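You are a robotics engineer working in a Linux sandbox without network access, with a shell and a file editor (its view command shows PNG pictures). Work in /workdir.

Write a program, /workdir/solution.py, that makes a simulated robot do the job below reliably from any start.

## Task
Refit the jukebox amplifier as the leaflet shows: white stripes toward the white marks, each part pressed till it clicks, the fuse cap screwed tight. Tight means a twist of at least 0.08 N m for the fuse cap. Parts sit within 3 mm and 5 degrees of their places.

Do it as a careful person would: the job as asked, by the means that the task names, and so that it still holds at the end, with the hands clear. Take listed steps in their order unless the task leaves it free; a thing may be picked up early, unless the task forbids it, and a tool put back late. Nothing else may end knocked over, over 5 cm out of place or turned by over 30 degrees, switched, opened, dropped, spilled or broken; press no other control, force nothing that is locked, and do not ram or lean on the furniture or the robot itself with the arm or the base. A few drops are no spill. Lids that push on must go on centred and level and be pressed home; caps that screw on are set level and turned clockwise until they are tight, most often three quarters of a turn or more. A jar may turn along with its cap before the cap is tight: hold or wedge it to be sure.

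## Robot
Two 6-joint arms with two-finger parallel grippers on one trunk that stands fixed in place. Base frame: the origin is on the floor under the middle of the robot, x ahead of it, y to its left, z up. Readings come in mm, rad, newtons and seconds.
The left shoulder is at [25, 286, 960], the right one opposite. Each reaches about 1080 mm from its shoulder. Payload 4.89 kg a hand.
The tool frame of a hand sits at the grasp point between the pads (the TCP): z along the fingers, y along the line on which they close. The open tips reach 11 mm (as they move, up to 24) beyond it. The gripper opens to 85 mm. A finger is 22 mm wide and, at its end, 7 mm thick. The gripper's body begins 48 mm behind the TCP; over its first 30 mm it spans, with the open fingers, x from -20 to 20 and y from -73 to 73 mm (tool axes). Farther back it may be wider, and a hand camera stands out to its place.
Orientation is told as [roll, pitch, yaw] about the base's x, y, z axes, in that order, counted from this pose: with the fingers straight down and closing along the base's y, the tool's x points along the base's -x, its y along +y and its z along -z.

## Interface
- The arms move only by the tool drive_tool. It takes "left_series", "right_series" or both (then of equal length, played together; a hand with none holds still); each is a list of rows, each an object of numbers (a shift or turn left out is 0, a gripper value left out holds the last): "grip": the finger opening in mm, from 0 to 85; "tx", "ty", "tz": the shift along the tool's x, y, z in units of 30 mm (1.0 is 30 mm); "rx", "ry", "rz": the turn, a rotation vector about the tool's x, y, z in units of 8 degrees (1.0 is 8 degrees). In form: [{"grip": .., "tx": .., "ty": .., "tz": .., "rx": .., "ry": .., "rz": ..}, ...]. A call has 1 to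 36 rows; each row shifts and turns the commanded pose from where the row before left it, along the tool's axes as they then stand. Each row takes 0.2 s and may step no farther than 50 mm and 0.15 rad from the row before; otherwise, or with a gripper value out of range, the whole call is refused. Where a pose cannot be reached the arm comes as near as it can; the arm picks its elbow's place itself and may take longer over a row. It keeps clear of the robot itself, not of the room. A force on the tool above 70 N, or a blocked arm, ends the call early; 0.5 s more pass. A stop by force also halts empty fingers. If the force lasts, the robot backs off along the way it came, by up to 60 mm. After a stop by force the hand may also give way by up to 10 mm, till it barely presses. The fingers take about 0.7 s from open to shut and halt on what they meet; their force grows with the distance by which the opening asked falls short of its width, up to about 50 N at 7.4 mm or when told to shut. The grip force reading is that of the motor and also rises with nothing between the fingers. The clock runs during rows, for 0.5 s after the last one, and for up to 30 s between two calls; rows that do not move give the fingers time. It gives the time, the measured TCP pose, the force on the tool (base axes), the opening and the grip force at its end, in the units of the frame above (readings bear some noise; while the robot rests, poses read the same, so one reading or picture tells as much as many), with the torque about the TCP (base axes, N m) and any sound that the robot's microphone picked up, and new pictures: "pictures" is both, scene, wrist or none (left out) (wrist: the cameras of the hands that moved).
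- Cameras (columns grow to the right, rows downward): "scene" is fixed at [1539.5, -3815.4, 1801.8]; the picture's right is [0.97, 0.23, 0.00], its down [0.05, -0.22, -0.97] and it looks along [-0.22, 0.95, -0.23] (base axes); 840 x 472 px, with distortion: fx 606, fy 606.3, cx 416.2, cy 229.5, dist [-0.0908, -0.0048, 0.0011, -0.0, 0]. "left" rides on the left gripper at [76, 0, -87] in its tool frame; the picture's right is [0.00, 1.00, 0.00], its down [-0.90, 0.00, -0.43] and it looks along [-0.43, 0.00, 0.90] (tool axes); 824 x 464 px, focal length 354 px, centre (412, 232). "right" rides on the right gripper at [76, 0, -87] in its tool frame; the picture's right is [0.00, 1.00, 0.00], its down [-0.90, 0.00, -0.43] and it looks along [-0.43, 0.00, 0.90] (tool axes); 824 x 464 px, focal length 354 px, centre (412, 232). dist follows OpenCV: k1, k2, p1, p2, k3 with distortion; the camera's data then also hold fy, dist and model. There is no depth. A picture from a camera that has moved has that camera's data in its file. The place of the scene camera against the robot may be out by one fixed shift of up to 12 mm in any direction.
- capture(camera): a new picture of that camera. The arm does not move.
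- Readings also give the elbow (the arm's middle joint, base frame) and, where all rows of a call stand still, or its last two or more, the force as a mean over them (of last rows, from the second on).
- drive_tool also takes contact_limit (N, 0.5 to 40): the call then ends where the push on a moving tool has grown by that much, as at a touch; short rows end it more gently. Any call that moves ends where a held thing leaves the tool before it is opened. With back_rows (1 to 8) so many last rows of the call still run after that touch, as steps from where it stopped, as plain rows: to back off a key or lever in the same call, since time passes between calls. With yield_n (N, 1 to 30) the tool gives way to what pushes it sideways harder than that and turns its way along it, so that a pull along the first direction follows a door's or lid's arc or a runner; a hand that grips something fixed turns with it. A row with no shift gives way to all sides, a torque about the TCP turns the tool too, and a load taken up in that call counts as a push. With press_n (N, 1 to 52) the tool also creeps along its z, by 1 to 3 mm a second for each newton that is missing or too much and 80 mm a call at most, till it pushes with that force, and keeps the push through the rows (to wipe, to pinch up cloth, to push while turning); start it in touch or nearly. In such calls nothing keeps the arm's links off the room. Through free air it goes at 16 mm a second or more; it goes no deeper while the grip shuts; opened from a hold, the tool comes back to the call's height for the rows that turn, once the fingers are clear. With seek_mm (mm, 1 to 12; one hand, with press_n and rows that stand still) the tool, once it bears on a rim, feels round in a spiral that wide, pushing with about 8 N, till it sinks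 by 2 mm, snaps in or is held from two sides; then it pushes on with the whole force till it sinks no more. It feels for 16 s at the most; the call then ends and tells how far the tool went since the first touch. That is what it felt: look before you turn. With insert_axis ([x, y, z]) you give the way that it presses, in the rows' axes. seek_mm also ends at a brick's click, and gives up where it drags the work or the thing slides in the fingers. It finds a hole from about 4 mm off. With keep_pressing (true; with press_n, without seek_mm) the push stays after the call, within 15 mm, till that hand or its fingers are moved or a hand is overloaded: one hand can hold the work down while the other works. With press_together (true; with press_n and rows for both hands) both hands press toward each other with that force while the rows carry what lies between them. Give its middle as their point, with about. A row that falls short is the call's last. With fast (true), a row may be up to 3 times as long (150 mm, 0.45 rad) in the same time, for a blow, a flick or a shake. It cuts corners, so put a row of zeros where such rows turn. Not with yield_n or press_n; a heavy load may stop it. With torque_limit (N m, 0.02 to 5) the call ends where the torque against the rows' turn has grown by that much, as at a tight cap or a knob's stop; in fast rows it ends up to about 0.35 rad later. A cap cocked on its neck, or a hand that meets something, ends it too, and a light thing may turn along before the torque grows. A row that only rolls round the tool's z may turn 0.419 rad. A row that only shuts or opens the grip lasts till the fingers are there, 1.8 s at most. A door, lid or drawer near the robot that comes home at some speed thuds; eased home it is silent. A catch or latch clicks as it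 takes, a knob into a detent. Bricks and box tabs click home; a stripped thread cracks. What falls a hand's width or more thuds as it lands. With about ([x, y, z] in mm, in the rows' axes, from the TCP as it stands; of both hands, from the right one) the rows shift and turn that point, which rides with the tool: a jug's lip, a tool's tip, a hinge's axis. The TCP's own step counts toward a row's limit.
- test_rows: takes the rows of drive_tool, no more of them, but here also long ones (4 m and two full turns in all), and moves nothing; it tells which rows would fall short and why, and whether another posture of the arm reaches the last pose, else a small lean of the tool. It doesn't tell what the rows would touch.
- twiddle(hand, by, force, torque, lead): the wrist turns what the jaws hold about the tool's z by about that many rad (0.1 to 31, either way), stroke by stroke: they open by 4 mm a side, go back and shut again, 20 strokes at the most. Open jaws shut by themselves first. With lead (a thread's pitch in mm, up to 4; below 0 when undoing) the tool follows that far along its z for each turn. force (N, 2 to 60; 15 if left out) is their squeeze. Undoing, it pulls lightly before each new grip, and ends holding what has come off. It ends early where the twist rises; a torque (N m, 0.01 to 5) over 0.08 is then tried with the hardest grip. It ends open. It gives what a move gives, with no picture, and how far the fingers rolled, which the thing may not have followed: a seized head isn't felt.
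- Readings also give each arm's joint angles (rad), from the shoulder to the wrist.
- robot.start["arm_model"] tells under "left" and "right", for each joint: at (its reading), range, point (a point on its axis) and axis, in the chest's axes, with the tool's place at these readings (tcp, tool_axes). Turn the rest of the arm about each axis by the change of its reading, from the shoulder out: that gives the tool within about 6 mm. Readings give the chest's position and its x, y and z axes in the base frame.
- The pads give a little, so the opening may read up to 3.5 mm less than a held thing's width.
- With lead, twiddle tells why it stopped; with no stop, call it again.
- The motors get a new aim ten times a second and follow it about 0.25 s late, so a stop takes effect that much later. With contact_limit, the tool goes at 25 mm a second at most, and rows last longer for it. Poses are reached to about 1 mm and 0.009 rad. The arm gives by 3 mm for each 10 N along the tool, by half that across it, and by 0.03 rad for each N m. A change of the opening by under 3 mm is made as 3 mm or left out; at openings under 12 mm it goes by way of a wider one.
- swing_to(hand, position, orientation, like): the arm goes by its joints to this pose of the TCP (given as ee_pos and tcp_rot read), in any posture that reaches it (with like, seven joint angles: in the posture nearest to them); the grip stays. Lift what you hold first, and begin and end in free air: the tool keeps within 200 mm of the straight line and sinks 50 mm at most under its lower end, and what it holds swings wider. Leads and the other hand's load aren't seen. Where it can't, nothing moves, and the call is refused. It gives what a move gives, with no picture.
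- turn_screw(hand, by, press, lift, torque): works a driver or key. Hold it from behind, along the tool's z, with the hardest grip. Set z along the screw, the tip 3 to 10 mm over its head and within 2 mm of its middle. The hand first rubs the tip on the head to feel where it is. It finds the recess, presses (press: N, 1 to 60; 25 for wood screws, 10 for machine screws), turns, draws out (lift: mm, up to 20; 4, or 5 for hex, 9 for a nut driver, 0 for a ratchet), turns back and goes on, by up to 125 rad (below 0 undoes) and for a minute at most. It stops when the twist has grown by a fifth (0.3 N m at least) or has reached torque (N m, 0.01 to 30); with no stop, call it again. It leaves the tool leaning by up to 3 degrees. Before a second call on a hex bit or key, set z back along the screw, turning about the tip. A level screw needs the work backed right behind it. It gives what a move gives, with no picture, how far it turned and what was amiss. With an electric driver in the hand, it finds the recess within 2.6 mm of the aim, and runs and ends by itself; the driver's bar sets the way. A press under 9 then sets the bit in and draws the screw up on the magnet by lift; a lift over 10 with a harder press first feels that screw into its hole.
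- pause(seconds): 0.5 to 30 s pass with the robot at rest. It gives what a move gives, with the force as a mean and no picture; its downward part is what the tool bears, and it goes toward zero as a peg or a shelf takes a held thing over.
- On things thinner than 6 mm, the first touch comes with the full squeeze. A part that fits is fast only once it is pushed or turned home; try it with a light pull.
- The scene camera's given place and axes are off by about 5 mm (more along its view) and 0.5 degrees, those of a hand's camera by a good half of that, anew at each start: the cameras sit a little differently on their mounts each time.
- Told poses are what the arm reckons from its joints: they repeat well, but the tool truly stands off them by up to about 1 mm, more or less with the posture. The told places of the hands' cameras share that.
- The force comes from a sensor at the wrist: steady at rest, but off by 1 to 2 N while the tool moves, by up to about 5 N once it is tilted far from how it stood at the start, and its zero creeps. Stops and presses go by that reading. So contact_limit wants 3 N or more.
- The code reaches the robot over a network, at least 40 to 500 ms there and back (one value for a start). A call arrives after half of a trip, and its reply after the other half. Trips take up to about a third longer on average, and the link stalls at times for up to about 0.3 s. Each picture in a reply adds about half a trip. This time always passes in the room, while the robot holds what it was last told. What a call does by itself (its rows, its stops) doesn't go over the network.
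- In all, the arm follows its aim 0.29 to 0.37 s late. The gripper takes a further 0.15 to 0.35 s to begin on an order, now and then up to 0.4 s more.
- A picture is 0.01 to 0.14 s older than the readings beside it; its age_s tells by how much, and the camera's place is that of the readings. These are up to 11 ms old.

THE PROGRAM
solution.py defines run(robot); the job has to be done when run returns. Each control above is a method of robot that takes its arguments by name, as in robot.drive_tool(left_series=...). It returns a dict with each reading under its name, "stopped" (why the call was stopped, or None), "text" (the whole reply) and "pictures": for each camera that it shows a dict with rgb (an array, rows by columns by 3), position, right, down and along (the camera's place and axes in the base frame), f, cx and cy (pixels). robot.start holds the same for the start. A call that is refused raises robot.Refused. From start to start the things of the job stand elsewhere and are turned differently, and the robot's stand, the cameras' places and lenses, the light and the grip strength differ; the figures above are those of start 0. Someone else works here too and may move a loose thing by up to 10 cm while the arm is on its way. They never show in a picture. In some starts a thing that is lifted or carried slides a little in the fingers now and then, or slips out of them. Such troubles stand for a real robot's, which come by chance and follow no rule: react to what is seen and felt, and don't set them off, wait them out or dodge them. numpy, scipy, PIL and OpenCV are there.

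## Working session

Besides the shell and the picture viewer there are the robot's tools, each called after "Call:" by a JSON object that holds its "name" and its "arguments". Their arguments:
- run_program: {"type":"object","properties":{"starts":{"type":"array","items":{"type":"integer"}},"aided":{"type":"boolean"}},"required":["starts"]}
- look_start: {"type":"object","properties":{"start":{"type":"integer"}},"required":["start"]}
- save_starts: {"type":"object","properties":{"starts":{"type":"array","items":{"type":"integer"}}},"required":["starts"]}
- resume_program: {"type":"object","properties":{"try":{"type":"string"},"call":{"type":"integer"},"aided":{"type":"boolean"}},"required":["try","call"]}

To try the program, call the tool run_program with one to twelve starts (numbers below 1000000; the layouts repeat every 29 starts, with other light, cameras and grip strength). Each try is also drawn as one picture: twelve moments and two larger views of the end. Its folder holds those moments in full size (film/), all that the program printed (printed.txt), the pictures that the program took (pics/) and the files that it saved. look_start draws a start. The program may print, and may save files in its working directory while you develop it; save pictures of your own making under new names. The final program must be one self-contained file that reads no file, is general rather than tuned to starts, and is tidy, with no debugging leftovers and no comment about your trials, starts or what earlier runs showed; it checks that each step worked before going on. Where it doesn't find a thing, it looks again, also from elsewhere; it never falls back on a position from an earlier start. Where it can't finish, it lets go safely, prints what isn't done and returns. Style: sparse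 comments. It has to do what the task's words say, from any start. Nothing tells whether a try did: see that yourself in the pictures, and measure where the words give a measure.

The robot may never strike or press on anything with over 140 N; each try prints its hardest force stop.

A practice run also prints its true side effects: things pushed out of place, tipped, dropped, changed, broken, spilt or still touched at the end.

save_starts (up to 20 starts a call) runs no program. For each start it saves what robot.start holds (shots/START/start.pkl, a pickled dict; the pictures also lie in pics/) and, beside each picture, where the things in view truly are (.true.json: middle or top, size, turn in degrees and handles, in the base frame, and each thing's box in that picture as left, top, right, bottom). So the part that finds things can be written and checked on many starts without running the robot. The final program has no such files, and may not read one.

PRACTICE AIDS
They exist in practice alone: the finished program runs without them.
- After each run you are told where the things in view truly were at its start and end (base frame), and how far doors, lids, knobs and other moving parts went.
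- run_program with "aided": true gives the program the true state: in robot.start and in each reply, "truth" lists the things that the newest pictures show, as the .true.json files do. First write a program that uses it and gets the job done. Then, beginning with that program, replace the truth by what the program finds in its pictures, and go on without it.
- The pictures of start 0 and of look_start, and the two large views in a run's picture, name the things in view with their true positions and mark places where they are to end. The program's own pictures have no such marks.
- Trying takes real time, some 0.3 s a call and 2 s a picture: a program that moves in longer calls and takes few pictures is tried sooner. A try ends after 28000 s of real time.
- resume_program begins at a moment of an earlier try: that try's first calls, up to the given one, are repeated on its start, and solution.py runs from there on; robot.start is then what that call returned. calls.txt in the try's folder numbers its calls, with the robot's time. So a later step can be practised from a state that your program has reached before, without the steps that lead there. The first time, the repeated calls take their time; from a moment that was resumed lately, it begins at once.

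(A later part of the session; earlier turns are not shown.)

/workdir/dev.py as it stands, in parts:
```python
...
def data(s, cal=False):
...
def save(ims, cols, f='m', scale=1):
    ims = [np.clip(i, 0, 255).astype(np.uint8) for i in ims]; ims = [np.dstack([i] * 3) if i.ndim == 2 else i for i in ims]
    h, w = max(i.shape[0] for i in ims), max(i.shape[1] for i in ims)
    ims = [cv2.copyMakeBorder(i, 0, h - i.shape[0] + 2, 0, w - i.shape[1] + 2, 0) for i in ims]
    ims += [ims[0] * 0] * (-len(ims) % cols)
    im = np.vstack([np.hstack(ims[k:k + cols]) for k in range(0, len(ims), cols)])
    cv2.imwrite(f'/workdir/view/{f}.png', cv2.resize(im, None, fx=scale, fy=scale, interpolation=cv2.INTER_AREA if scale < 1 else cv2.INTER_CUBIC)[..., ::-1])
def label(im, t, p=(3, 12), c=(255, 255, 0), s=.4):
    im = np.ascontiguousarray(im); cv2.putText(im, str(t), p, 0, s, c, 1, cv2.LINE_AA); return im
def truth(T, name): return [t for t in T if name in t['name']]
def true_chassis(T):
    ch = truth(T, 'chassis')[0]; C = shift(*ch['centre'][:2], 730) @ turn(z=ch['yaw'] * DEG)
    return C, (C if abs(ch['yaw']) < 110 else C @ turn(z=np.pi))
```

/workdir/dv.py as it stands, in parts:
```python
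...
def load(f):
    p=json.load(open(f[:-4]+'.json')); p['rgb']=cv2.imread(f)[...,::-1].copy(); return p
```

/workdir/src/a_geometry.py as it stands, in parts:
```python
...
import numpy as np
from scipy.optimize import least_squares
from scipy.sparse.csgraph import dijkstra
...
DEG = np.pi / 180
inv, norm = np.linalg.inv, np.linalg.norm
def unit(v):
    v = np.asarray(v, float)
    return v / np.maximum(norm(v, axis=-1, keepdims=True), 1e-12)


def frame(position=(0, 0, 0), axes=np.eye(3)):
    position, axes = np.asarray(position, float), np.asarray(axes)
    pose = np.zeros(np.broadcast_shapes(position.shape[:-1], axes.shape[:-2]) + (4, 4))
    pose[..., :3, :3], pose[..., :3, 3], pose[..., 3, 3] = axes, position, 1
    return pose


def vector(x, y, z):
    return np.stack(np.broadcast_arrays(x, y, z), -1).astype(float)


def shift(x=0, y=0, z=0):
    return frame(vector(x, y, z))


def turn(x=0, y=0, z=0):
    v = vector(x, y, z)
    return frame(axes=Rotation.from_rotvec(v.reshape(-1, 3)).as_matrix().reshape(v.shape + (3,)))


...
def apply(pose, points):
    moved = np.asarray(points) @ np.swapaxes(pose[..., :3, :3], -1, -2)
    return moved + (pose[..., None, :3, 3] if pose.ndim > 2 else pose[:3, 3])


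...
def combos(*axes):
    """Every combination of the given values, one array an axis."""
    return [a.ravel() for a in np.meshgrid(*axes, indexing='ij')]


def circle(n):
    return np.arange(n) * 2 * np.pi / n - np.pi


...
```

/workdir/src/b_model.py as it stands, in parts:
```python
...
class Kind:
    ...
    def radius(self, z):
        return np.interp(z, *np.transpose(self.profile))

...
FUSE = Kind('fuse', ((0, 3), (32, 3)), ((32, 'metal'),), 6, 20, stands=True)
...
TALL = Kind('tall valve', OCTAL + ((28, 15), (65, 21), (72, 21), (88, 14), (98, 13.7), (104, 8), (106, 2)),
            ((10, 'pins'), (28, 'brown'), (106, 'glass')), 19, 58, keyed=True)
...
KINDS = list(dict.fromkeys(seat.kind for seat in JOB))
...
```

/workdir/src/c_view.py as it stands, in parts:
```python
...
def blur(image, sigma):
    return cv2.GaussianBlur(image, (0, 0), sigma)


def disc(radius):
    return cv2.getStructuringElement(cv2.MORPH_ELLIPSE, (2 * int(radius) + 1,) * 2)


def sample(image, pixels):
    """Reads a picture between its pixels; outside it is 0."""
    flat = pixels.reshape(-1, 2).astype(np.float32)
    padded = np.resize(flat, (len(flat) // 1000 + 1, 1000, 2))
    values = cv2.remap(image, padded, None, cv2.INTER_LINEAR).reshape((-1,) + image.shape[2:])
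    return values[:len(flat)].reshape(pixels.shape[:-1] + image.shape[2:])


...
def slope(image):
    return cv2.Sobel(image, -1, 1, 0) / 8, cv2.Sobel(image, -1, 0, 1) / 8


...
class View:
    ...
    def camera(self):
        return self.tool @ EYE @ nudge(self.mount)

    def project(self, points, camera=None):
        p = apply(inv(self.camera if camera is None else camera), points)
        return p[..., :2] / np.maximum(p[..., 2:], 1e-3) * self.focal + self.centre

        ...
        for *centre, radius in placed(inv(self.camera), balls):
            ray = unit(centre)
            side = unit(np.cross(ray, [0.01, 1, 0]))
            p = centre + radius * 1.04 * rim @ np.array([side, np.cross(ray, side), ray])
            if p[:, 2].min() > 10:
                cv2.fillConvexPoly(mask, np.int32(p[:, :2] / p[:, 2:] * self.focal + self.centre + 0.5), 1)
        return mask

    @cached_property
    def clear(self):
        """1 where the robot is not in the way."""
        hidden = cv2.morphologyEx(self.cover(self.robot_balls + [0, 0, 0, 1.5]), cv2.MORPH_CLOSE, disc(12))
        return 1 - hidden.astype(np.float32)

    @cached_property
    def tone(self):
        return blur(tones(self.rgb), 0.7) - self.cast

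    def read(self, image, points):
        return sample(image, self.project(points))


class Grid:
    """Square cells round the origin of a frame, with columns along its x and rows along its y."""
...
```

View /workdir/view/m.png

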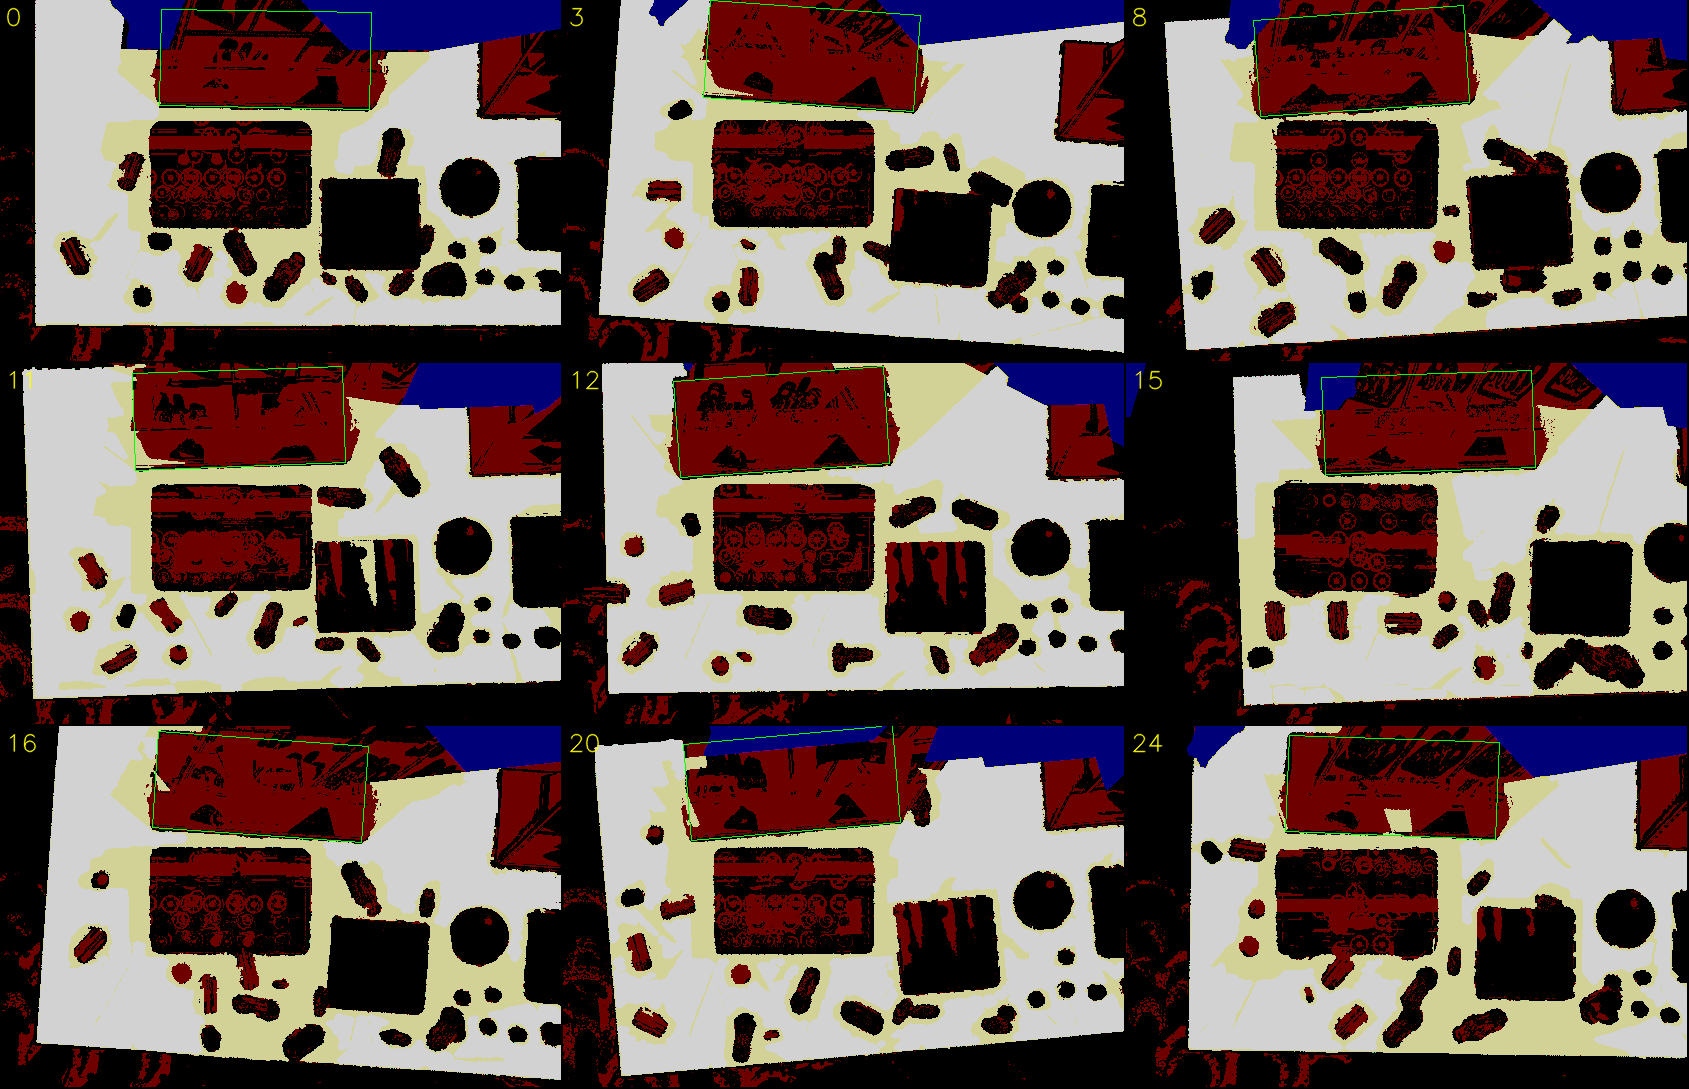

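```bash
cd /workdir && python - <<'E'
s=open('src/c_view.py').read()
s=s.replace('''    def read(self, image, points):''','''    @cached_property
    def slopes(self):
        return slope(self.tone * np.float32([1, 0.7, 0.7]))

    @cached_property
    def plain(self):
        """Numbers the smooth grey patches, which may be bare table."""
        light, red, blue = cv2.split(blur(self.tone, 1))
        grey = (np.abs(red) < 0.055) & (np.abs(blue) < 0.13) & (light > 3.9)
        mask = np.uint8(grey & (np.hypot(*slope(light)) < 0.02) & (self.clear > 0))
        return cv2.connectedComponents(cv2.morphologyEx(mask, cv2.MORPH_OPEN, disc(1)), connectivity=4)[1]

    def read(self, image, points):''')
open('src/c_view.py','w').write(s)
s=open('src/a_geometry.py').read()
s=s.replace("from scipy.optimize","from scipy import ndimage\nfrom scipy.optimize")
open('src/a_geometry.py','w').write(s)
E
cat > src/d2_outline.py <<'E'
# ---------------------------------------------------------------- fitting a part's outline

def outline(kind, eye):
    """Points on the edges that a part shows to an eye, and their tangents, in the part's frame."""
    start = kind.zones[0][0] if kind.zones[0][1] == 'pins' else 0
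    z = np.arange(start + 0.75, kind.length, 1.5)
    r, flare = kind.radius(z), (kind.radius(z + 0.2) - kind.radius(z - 0.2)) / 0.4
    cosine = (r + flare * (eye[2] - z)) / max(np.hypot(*eye[:2]), 1e-3)
    z, r, flare, cosine = (np.tile(a[np.abs(cosine) < 1], 2) for a in (z, r, flare, cosine))
    a = np.arctan2(eye[1], eye[0]) + np.arccos(cosine) * np.repeat([1, -1], len(z) // 2)
    points, tangents = [vector(r * np.cos(a), r * np.sin(a), z)], [vector(flare * np.cos(a), flare * np.sin(a), 1)]
    for z in {start, kind.length, *(end for end, _ in kind.zones)}:
        r = kind.width(z - 0.01, z + 0.01) / 2
        a = circle(int(4 * r))
        points.append(vector(r * np.cos(a), r * np.sin(a), z))
        tangents.append(vector(-np.sin(a), np.cos(a), 0))
    points, tangents = np.vstack(points), np.vstack(tangents)
    ray = points[:, None] + unit(eye - points)[:, None] * np.geomspace(1.5, 100, 14)[:, None]
    inside = (norm(ray[..., :2], axis=-1) < kind.radius(ray[..., 2]) - 0.25) & (ray[..., 2] > start + 0.1)
    shown = ~(inside & (ray[..., 2] < kind.length - 0.1)).any(1)
    return points[shown], tangents[shown]


def edges_across(view, pixels, normals, offsets):
    """From 0 to 1: how sharp an edge the picture has at each offset along each normal, and square to it."""
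    spots = pixels[:, None] + normals[:, None] * offsets[:, None]
    gx, gy = (sample(g, spots) for g in view.slopes)
    nx, ny = normals.T[..., None, None]
    strength = np.maximum(norm(gx * nx + gy * ny, axis=-1) - 0.7 * norm(gx * ny - gy * nx, axis=-1), 0)
    crest = (strength / (ndimage.maximum_filter1d(strength, 7) + 1e-6)) ** 4
    return crest * strength ** 2 / (strength ** 2 + 0.04 ** 2) * sample(view.clear, spots)


def fit_outline(kind, views, place, spread):
    """The x, within about spread of 0, for which the part at place(x, view) best fits the edges, and the fit, 0 to 1."""
    spread = np.asarray(spread, float)
    x, score, offsets = 0 * spread, 0, np.arange(-30, 30.1, 0.5)
    random = np.random.default_rng(0)
    for width in (1.0, 0.3):
        profiles, levers = [], []
        for view in views:
            pose = place(x, view)
            points, tangents = outline(kind, apply(inv(pose), view.camera[:3, 3]))
            pixels = view.project(apply(pose, points))
            normals = unit(view.project(apply(pose, points + 0.1 * tangents)) - pixels)[:, ::-1] * [1, -1]
            shown = sample(view.clear, pixels) > 0.99
            moved = [view.project(apply(place(x + step, view), points)) - pixels for step in np.diag(spread / 10)]
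            profiles.append(edges_across(view, pixels[shown], normals[shown], offsets))
            levers.append(10 * (np.array(moved) * normals).sum(-1).T[shown])
        profiles, levers = np.vstack(profiles), np.vstack(levers)
        if len(levers) < 20:
            return x, 0
        rows, best, scatter = np.arange(len(levers)), 0 * x, width * np.eye(len(x))
        for _ in range(8):
            soft = ndimage.gaussian_filter1d(profiles, 0.7 + 0.5 * np.sqrt(((levers @ scatter) ** 2).sum(1).mean()))
            tries = np.vstack([best, best + random.normal(size=(300, len(x))) @ scatter.T])
            at = np.clip(np.rint(2 * tries @ levers.T).astype(int) + 60, 0, 120)
            gain = soft[rows, at].mean(1) / soft.max(1).mean() - 0.02 * ((tries + x / spread) ** 2).sum(1)
            elite = tries[np.argsort(-gain)[:25]]
            best, scatter = elite[:8].mean(0), np.linalg.cholesky(1.3 * np.cov(elite.T) + 1e-6 * np.eye(len(x)))
        at = np.clip(np.rint(2 * levers @ best).astype(int) + 60, 0, 120)
        x, score = x + best * spread, ndimage.maximum_filter1d(profiles, 3)[rows, at].mean()
    return x, score


def fit_part(kind, views, pose, spread):
    """Refits a pose; spread is how far off it may be across and along the part, in tilt, and in height."""
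    middle = shift(z=kind.length / 2)
    centre, (aside, tilt, height) = pose @ middle, spread

    def place(x, _=None):
        return shift(*x[:3]) @ centre @ turn(x[3], x[4], 0) @ inv(middle)

    x, score = fit_outline(kind, views, place, [aside, aside, height, tilt, tilt])
    return place(x), score


E
cat >> dev.py <<'E'
NAME = {k.name: k for k in KINDS}; NAME['cartridge fuse'] = FUSE
def draw(v, kind, pose, half=60, zoom=2, col=(0, 255, 0)):
    c = v.project(apply(pose, [0, 0, kind.length / 2])); M = np.array([[zoom, 0, zoom * (half - c[0])], [0, zoom, zoom * (half - c[1])]])
    im = cv2.warpAffine(v.rgb, M, (int(2 * half * zoom),) * 2, flags=cv2.INTER_CUBIC)
    if col:
        for p in v.project(apply(pose, outline(kind, apply(inv(pose), v.camera[:3, 3]))[0])): cv2.circle(im, np.int32(M @ [*p, 1] + .5), 0, col, -1)
    return im
def best_views(V, p, n=3):
    ok = [v for v in V if v.read(v.clear, p + np.array([[30, 0, 0], [-30, 0, 0], [0, 30, 0], [0, -30, 0], [0, 0, 0]])).min() > .99]
    return sorted(ok, key=lambda v: norm(v.camera[:3, 3] - p))[:n]
E
cat > t/gt.py <<'E'
from dev import *
GT={}
for s in range(29):
    V,T,C=data(s,True); V=[v for t,v in V]; GT[s]=[]
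    for t in T:
        if t['name'] not in NAME: continue
        k=NAME[t['name']]; c=np.array(t['centre']); vs=best_views(V,c,4); res=[]
        if not vs: print('noview',s,t); continue
        if t['tilt']<30: cand=[frame(c)@shift(z=-k.length/2)]
        else: cand=[frame(c)@turn(z=t['yaw']*DEG+j*np.pi/2)@turn(y=t['tilt']*DEG)@shift(z=-k.length/2) for j in range(4)]
        for P in cand: res.append(fit_part(k,vs,P,(2,.03,.5))[::-1]+(P,))
        res.sort(key=lambda r:-r[0]); GT[s].append((t['name'],res[0][2],res[0][1],[r[0] for r in res],t))
pickle.dump(GT,open('data/gt.pkl','wb'))
for n in NAME:
    G=[g for s in GT for g in GT[s] if g[0]==n]
    if not G: continue
    m=shift(z=NAME[n].length/2)
    d=np.array([(inv(g[1]@m)@g[2]@m)[:3,3] for g in G]); sc=np.array([(g[3]+[0])[:2] for g in G])
    print(n,len(G),'mean',d.mean(0),'sd',d.std(0),'max',np.abs(d).max(0),'score',np.percentile(sc[:,0],[0,10,50]),'gap',np.percentile(sc[:,0]-sc[:,1],[0,10,50]))
E
time ./py t/gt.py
```

```text
pilot bulb 29 mean [-0.05 -0.05  0.45] sd [0.15 0.71 0.57] max [0.36 2.3  1.99] score [0.35 0.49 0.66] gap [0.05 0.1  0.13]
volume knob 29 mean [ 0.46 -0.05 -0.14] sd [0.62 0.66 0.12] max [2.31 1.89 0.43] score [0.39 0.57 0.7 ] gap [0.39 0.57 0.7 ]
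lamp cover 29 mean [ 0.08 -0.04 -0.12] sd [0.17 0.59 0.52] max [0.53 1.61 1.09] score [0.59 0.7  0.79] gap [0.08 0.13 0.21]
fuse cap 29 mean [-0.07 -0.06 -0.09] sd [0.46 0.62 0.16] max [1.24 1.82 0.36] score [0.42 0.54 0.79] gap [0.42 0.54 0.79]
small valve 87 mean [-0.01  0.03 -0.04] sd [0.15 0.74 0.58] max [0.37 2.45 1.54] score [0.27 0.5  0.6 ] gap [0.   0.01 0.04]
valve shield 87 mean [ 0.04 -0.02 -0.05] sd [0.21 0.64 0.58] max [0.58 2.58 1.74] score [0.36 0.48 0.58] gap [0.   0.01 0.02]
capacitor 29 mean [0.12 0.06 0.4 ] sd [0.18 0.62 0.61] max [0.77 1.33 1.55] score [0.38 0.57 0.71] gap [0.15 0.24 0.31]
output valve 58 mean [0.09 0.18 0.29] sd [0.17 0.72 0.53] max [0.76 2.22 1.69] score [0.36 0.5  0.6 ] gap [0.05 0.13 0.22]
tall valve 29 mean [0.05 0.23 0.43] sd [0.1  0.8  0.62] max [0.29 1.97 2.16] score [0.15 0.24 0.36] gap [0.   0.01 0.05]
cartridge fuse 29 mean [-0.06  0.04  0.01] sd [0.62 0.63 0.09] max [1.24 1.71 0.26] score [0.34 0.36 0.45] gap [0.34 0.36 0.45]
real	1m39.617s
user	1m38.333s
sys	0m0.522s
```

```bash
cd /workdir && cat > t/a.py <<'E'
from dev import *
GT=pickle.load(open('data/gt.pkl','rb')); L={}
for s in range(29):
    V,T,C=data(s,True); V=[v for t,v in V]
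    for n,P0,P,sc,t in GT[s]:
        if n not in sys.argv[1:]: continue
        k=NAME[n]; c=np.array(t['centre'])
        for v in V:
            p=apply(inv(v.camera),c)
            if abs(p[0]/p[2])<.8 and -.45<p[1]/p[2]<.2 and v.read(v.clear,apply(P,vector(0,0,np.linspace(0,k.length,5)))).min()>.99:
                h=.62*k.length*353/p[2]+6; L.setdefault(n,[]).append((norm(p),label(draw(v,k,P,h,150/h),'%d %.2f %d'%(s,sc[0],t['tilt']))))
ims=[]
for n in L: ims+=[i for d,i in sorted(L[n],key=lambda x:x[0])[:6*(3 if len(L)==1 else 1)]]
save(ims,6)
E
./py t/a.py 'tall valve' 'output valve' 'small valve' 'valve shield' 'pilot bulb'
```

```text
(no output)
```

View /workdir/view/m.png

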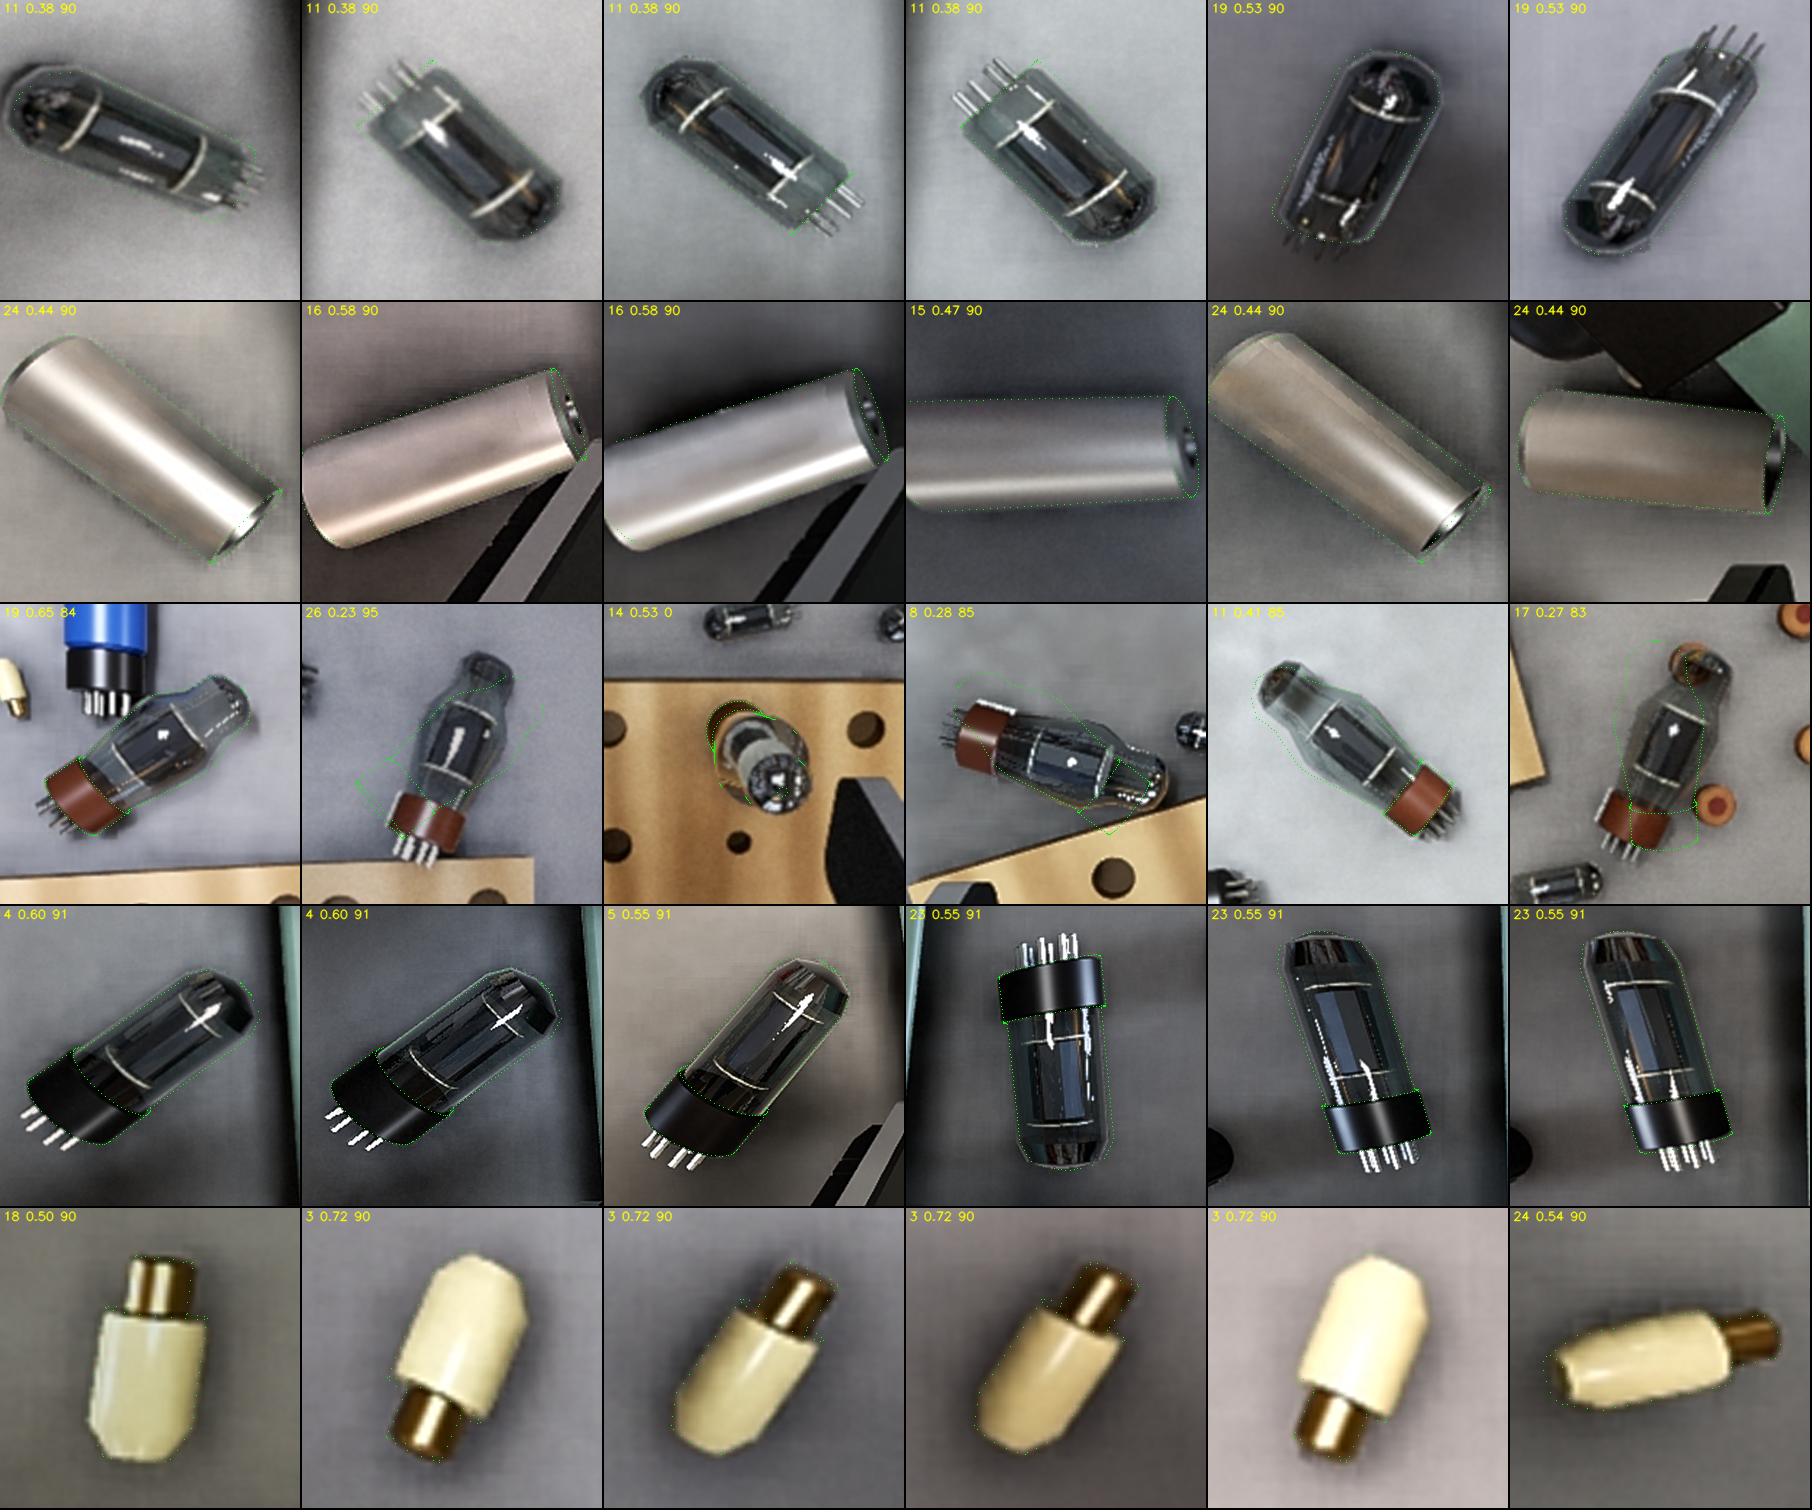

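```bash
cd /workdir && cat > t/a.py <<'E'
from dev import *
GT=pickle.load(open('data/gt.pkl','rb')); L={}
for s in range(29):
    V,T,C=data(s,True); V=[v for t,v in V]
    for i,(n,P0,P,sc,t) in enumerate(GT[s]):
        k=NAME[n]; c=np.array(t['centre'])
        if k is TALL and t['tilt']>30:
            vs=best_views(V,c,3); r=max((fit_part(k,vs,frame(c)@turn(z=a)@turn(y=t['tilt']*DEG)@shift(z=-53),(2,.12,.5)) for a in circle(16)),key=lambda r:r[1])
            P,sc=fit_part(k,vs,r[0],(2,.03,.5)); GT[s][i]=(n,P,P,[sc],t); print(s,t['tilt'],t['centre'][2],round(sc,2),end='; ')
        for v in best_views(V,c,3):
            ring=v.read(v.tone,c*[1,1,0]+vector(np.cos(circle(60)),np.sin(circle(60)),0)*(k.length/2+20)+[0,0,730]); lab=v.read(np.float32(v.plain>0),c*[1,1,0]+vector(np.cos(circle(60)),np.sin(circle(60)),0)*(k.length/2+20)+[0,0,730])
            if (lab>.9).sum()<5: continue
            ref=np.median(ring[lab>.9],0); z0=0
            for z1,m in k.zones:
                z,y=combos(np.linspace(z0+2,z1-2,12),np.linspace(-.7,.7,7)); z0=z1
                L.setdefault((n,m),[]).append(v.read(v.tone,apply(P,vector(0,y*k.radius(z),z)))-ref*[1,0,0])
pickle.dump(GT,open('data/gt.pkl','wb'));print()
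for k,a in L.items():
    a=np.array(a); m=np.median(a,1); print('%-28s'%' '.join(k),*[np.percentile(m[:,c],[1,10,50,90,99]) for c in range(3)],'sd',np.percentile(a[...,0].std(1),[5,50,95]))
E
./py t/a.py
```

```text
0 85 750.0 0.61; 1 85 750.0 0.53; 2 98 753.0 0.51; 3 99 753.0 0.66; 4 85 750.0 0.59; 5 85 750.0 0.7; 6 85 750.0 0.64; 7 85 750.0 0.63; 8 85 750.0 0.63; 9 85 750.0 0.61; 10 85 750.0 0.62; 11 85 750.0 0.56; 12 85 750.0 0.68; 13 85 750.0 0.65; 15 85 750.0 0.56; 16 85 750.0 0.6; 17 83 751.0 0.57; 18 85 750.0 0.66; 19 84 750.0 0.67; 20 85 750.0 0.54; 21 85 750.0 0.62; 22 85 750.0 0.58; 23 85 750.0 0.66; 24 85 750.0 0.7; 25 85 750.0 0.7; 26 95 752.0 0.6; 27 85 750.0 0.65; 28 85 750.0 0.64; 
small valve pins             [-1.47 -1.03 -0.49 -0.15  0.17] [-0.13 -0.03  0.    0.04  0.12] [-0.2  -0.07 -0.02  0.02  0.08] sd [0.05 0.15 0.44]
small valve glass            [-1.28 -0.94 -0.75 -0.53 -0.19] [-0.12 -0.04 -0.02  0.01  0.04] [-0.07 -0.04 -0.01  0.02  0.04] sd [0.27 0.37 0.47]
valve shield metal           [-0.26 -0.1   0.12  0.35  0.51] [-0.04 -0.01  0.01  0.03  0.05] [-0.06 -0.03 -0.01  0.01  0.05] sd [0.15 0.32 0.8 ]
capacitor pins               [-2.54 -1.32 -0.65  0.03  0.36] [-0.12 -0.03 -0.    0.04  0.08] [-0.1  -0.05 -0.01  0.02  0.4 ] sd [0.14 0.34 0.6 ]
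capacitor black              [-2.33 -1.66 -1.41 -1.03 -0.12] [-0.45 -0.1   0.    0.05  0.09] [-0.09 -0.02  0.02  0.19  0.56] sd [0.25 0.53 0.71]
capacitor blue               [-0.99 -0.61 -0.45 -0.29  0.35] [-0.71 -0.66 -0.58 -0.37  0.  ] [-0.02  0.45  0.59  0.69  0.71] sd [0.15 0.31 0.6 ]
tall valve pins              [-2.71 -1.05 -0.72 -0.09  0.31] [-0.05 -0.02  0.04  0.54  0.62] [-0.38 -0.3  -0.04  0.01  0.03] sd [0.12 0.28 0.7 ]
tall valve brown             [-1.68 -1.38 -0.98 -0.81 -0.36] [0.   0.3  0.5  0.58 0.61] [-0.39 -0.35 -0.26 -0.15 -0.01] sd [0.2  0.38 0.7 ]
tall valve glass             [-1.63 -0.92 -0.77 -0.64 -0.45] [-0.05 -0.04 -0.02  0.02  0.05] [-0.08 -0.05 -0.02  0.01  0.02] sd [0.27 0.37 0.71]
output valve pins            [-4.45 -1.79 -0.81 -0.13  0.22] [-0.16 -0.04  0.    0.05  0.12] [-0.13 -0.07 -0.01  0.02  0.05] sd [0.16 0.36 0.84]
output valve black           [-2.44 -1.81 -1.47 -1.14 -0.56] [-0.1  -0.01  0.03  0.07  0.13] [-0.12 -0.06 -0.    0.03  0.05] sd [0.24 0.46 0.83]
output valve glass           [-1.47 -1.1  -0.91 -0.72 -0.55] [-0.07 -0.05 -0.02  0.02  0.07] [-0.09 -0.05 -0.01  0.03  0.05] sd [0.3  0.41 0.61]
fuse cap black               [-2.27 -2.13 -1.43 -0.8   0.08] [-0.04 -0.02  0.02  0.06  0.12] [-0.06 -0.03  0.01  0.05  0.09] sd [0.02 0.23 0.53]
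pilot bulb brass             [-0.97 -0.67 -0.33  0.1   0.45] [-0.02  0.06  0.12  0.22  0.32] [-0.88 -0.73 -0.38 -0.17 -0.1 ] sd [0.07 0.25 0.54]
pilot bulb cream             [-1.65  0.18  0.29  0.46  0.63] [-0.1  -0.01  0.03  0.05  0.08] [-0.36 -0.26 -0.17 -0.07 -0.01] sd [0.03 0.1  0.3 ]
lamp cover red               [-1.27 -1.02 -0.89 -0.77 -0.55] [1.04 1.45 1.66 1.82 1.88] [-0.02  0.02  0.05  0.07  0.09] sd [0.15 0.34 0.66]
volume knob cream            [-0.19  0.22  0.46  0.7   0.82] [-0.05 -0.02  0.02  0.03  0.07] [-0.24 -0.15 -0.08 -0.02  0.02] sd [0.   0.1  0.46]
cartridge fuse metal         [-0.34 -0.24 -0.14  0.06  0.22] [0.01 0.02 0.04 0.18 0.19] [-0.35 -0.33 -0.07 -0.04 -0.03] sd [0.13 0.24 0.32]
```

```bash
cd /workdir && cat > t/a.py <<'E'
from dev import *
D={}; H=[]
for s in range(29):
    V,T,C=data(s,True); C0,W=true_chassis(T)
    for t in T:
        if t['name'] not in NAME: D.setdefault(t['name'],[]).append([*apply(inv(W),t['centre'])[:2],*t['size']])
    b=truth(T,'block')[0]; B=shift(*b['centre'][:2],730)@turn(z=b['yaw']*DEG)
    for t in T:
        if t['name'] in NAME and t['tilt']<30 and (NAME[t['name']].keyed or 'cartr' in t['name']): print(s,t['name'][:9],apply(inv(B),t['centre']).round(),t['foot_top_z'][0],end='; ')
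    if s in (0,7,12,25):
        G=Grid(B,110,100,.5); v=best_views([v for t,v in V],B[:3,3],1)[0]; H.append(v.read(v.rgb,G.points(18))[::-1])
print()
for n,a in D.items(): a=np.array(a); print(n,len(a),a.min(0).round(),a.max(0).round())
save(H,4)
E
./py t/a.py
```

```text
0 cartridge [-55. -61.  20.] 734.0; Traceback (most recent call last):
  File "/workdir/t/a.py", line 7, in <module>
    b=truth(T,'block')[0]; B=shift(*b['centre'][:2],730)@turn(z=b['yaw']*DEG)
      ~~~~~~~~~~~~~~~~^^^
IndexError: list index out of range
```

View /workdir/view/m.png

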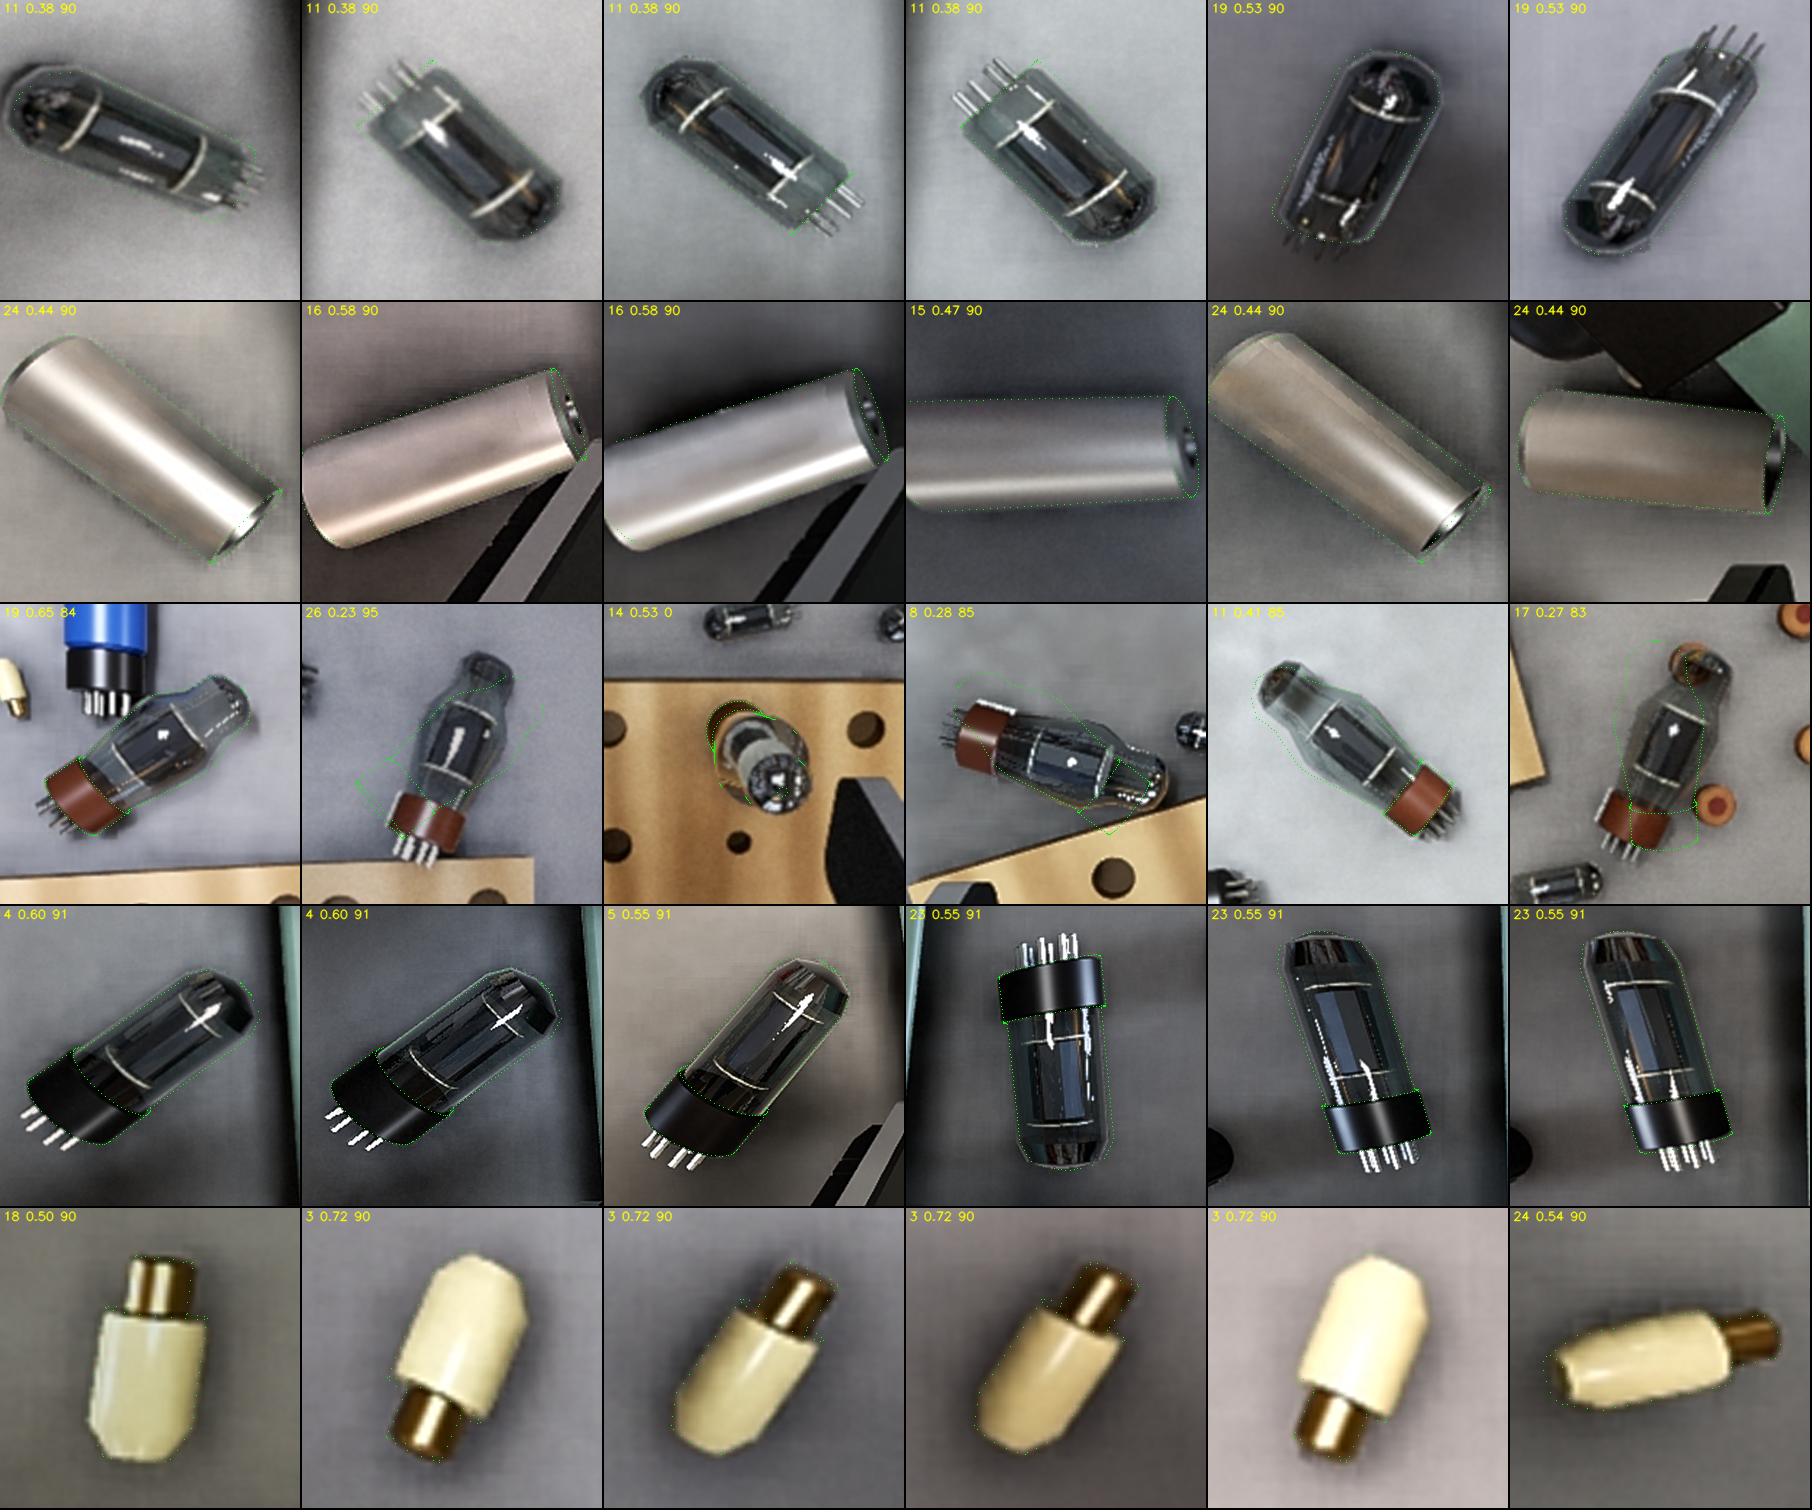

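```bash
cd /workdir && sed -i 's#cd /workdir;#cd /workdir; rm -f view/m.png;#' py && sed -i "s/^    b=truth(T,'block')\[0\];/    if not truth(T,'block'): continue\n    b=truth(T,'block')[0];/; s/if s in (0,7,12,25)/if len(H)<4/" t/a.py && ./py t/a.py
```

```text
0 cartridge [-55. -61.  20.] 734.0; 2 cartridge [-55. -62.  20.] 734.0; 3 cartridge [-54. -62.  20.] 734.0; 4 cartridge [-55. -61.  20.] 734.0; 5 cartridge [-54. -62.  20.] 734.0; 6 cartridge [-55. -62.  20.] 734.0; 6 capacitor [69. 59. 47.] 737.0; 8 cartridge [-55. -62.  20.] 734.0; 9 cartridge [-55. -62.  20.] 734.0; 10 cartridge [-54. -62.  20.] 734.0; 11 cartridge [-55. -62.  20.] 734.0; 12 cartridge [-54. -63.  20.] 734.0; 13 cartridge [-54. -62.  20.] 734.0; 14 cartridge [-55. -61.  20.] 734.0; 14 tall valv [ 0. 61. 61.] 737.0; 15 cartridge [-55. -62.  20.] 734.0; 16 cartridge [-55. -61.  20.] 734.0; 19 cartridge [-55. -62.  20.] 734.0; 20 cartridge [-55. -62.  20.] 734.0; 21 cartridge [-55. -61.  20.] 734.0; 23 cartridge [-54. -62.  20.] 734.0; 24 cartridge [-55. -62.  20.] 734.0; 25 cartridge [-55. -62.  20.] 734.0; 26 cartridge [-54. -63.  20.] 734.0; 27 cartridge [-55. -62.  20.] 734.0; 28 cartridge [-55. -62.  20.] 734.0; 28 output va [-69.  61.  52.] 737.0; 
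amplifier chassis 29 [ -0.  -0. 300. 190. 114.] [  0.   0. 300. 190. 114.]
amplifier leaflet 25 [-57. 214. 420. 193. 265.] [145. 238. 420. 193. 265.]
valve block 24 [ 263. -144.  185.  170.   18.] [445. -50. 185. 170.  18.]
window wheel 21 [465. -80. 108. 105.  22.] [538.  -8. 108. 105.  22.]
round dog treat 43 [ 427. -273.   21.   20.   12.] [ 612. -120.   21.   20.   12.]
puzzle leaflet 1 [700. 171. 420. 193. 265.] [700. 171. 420. 193. 265.]
```

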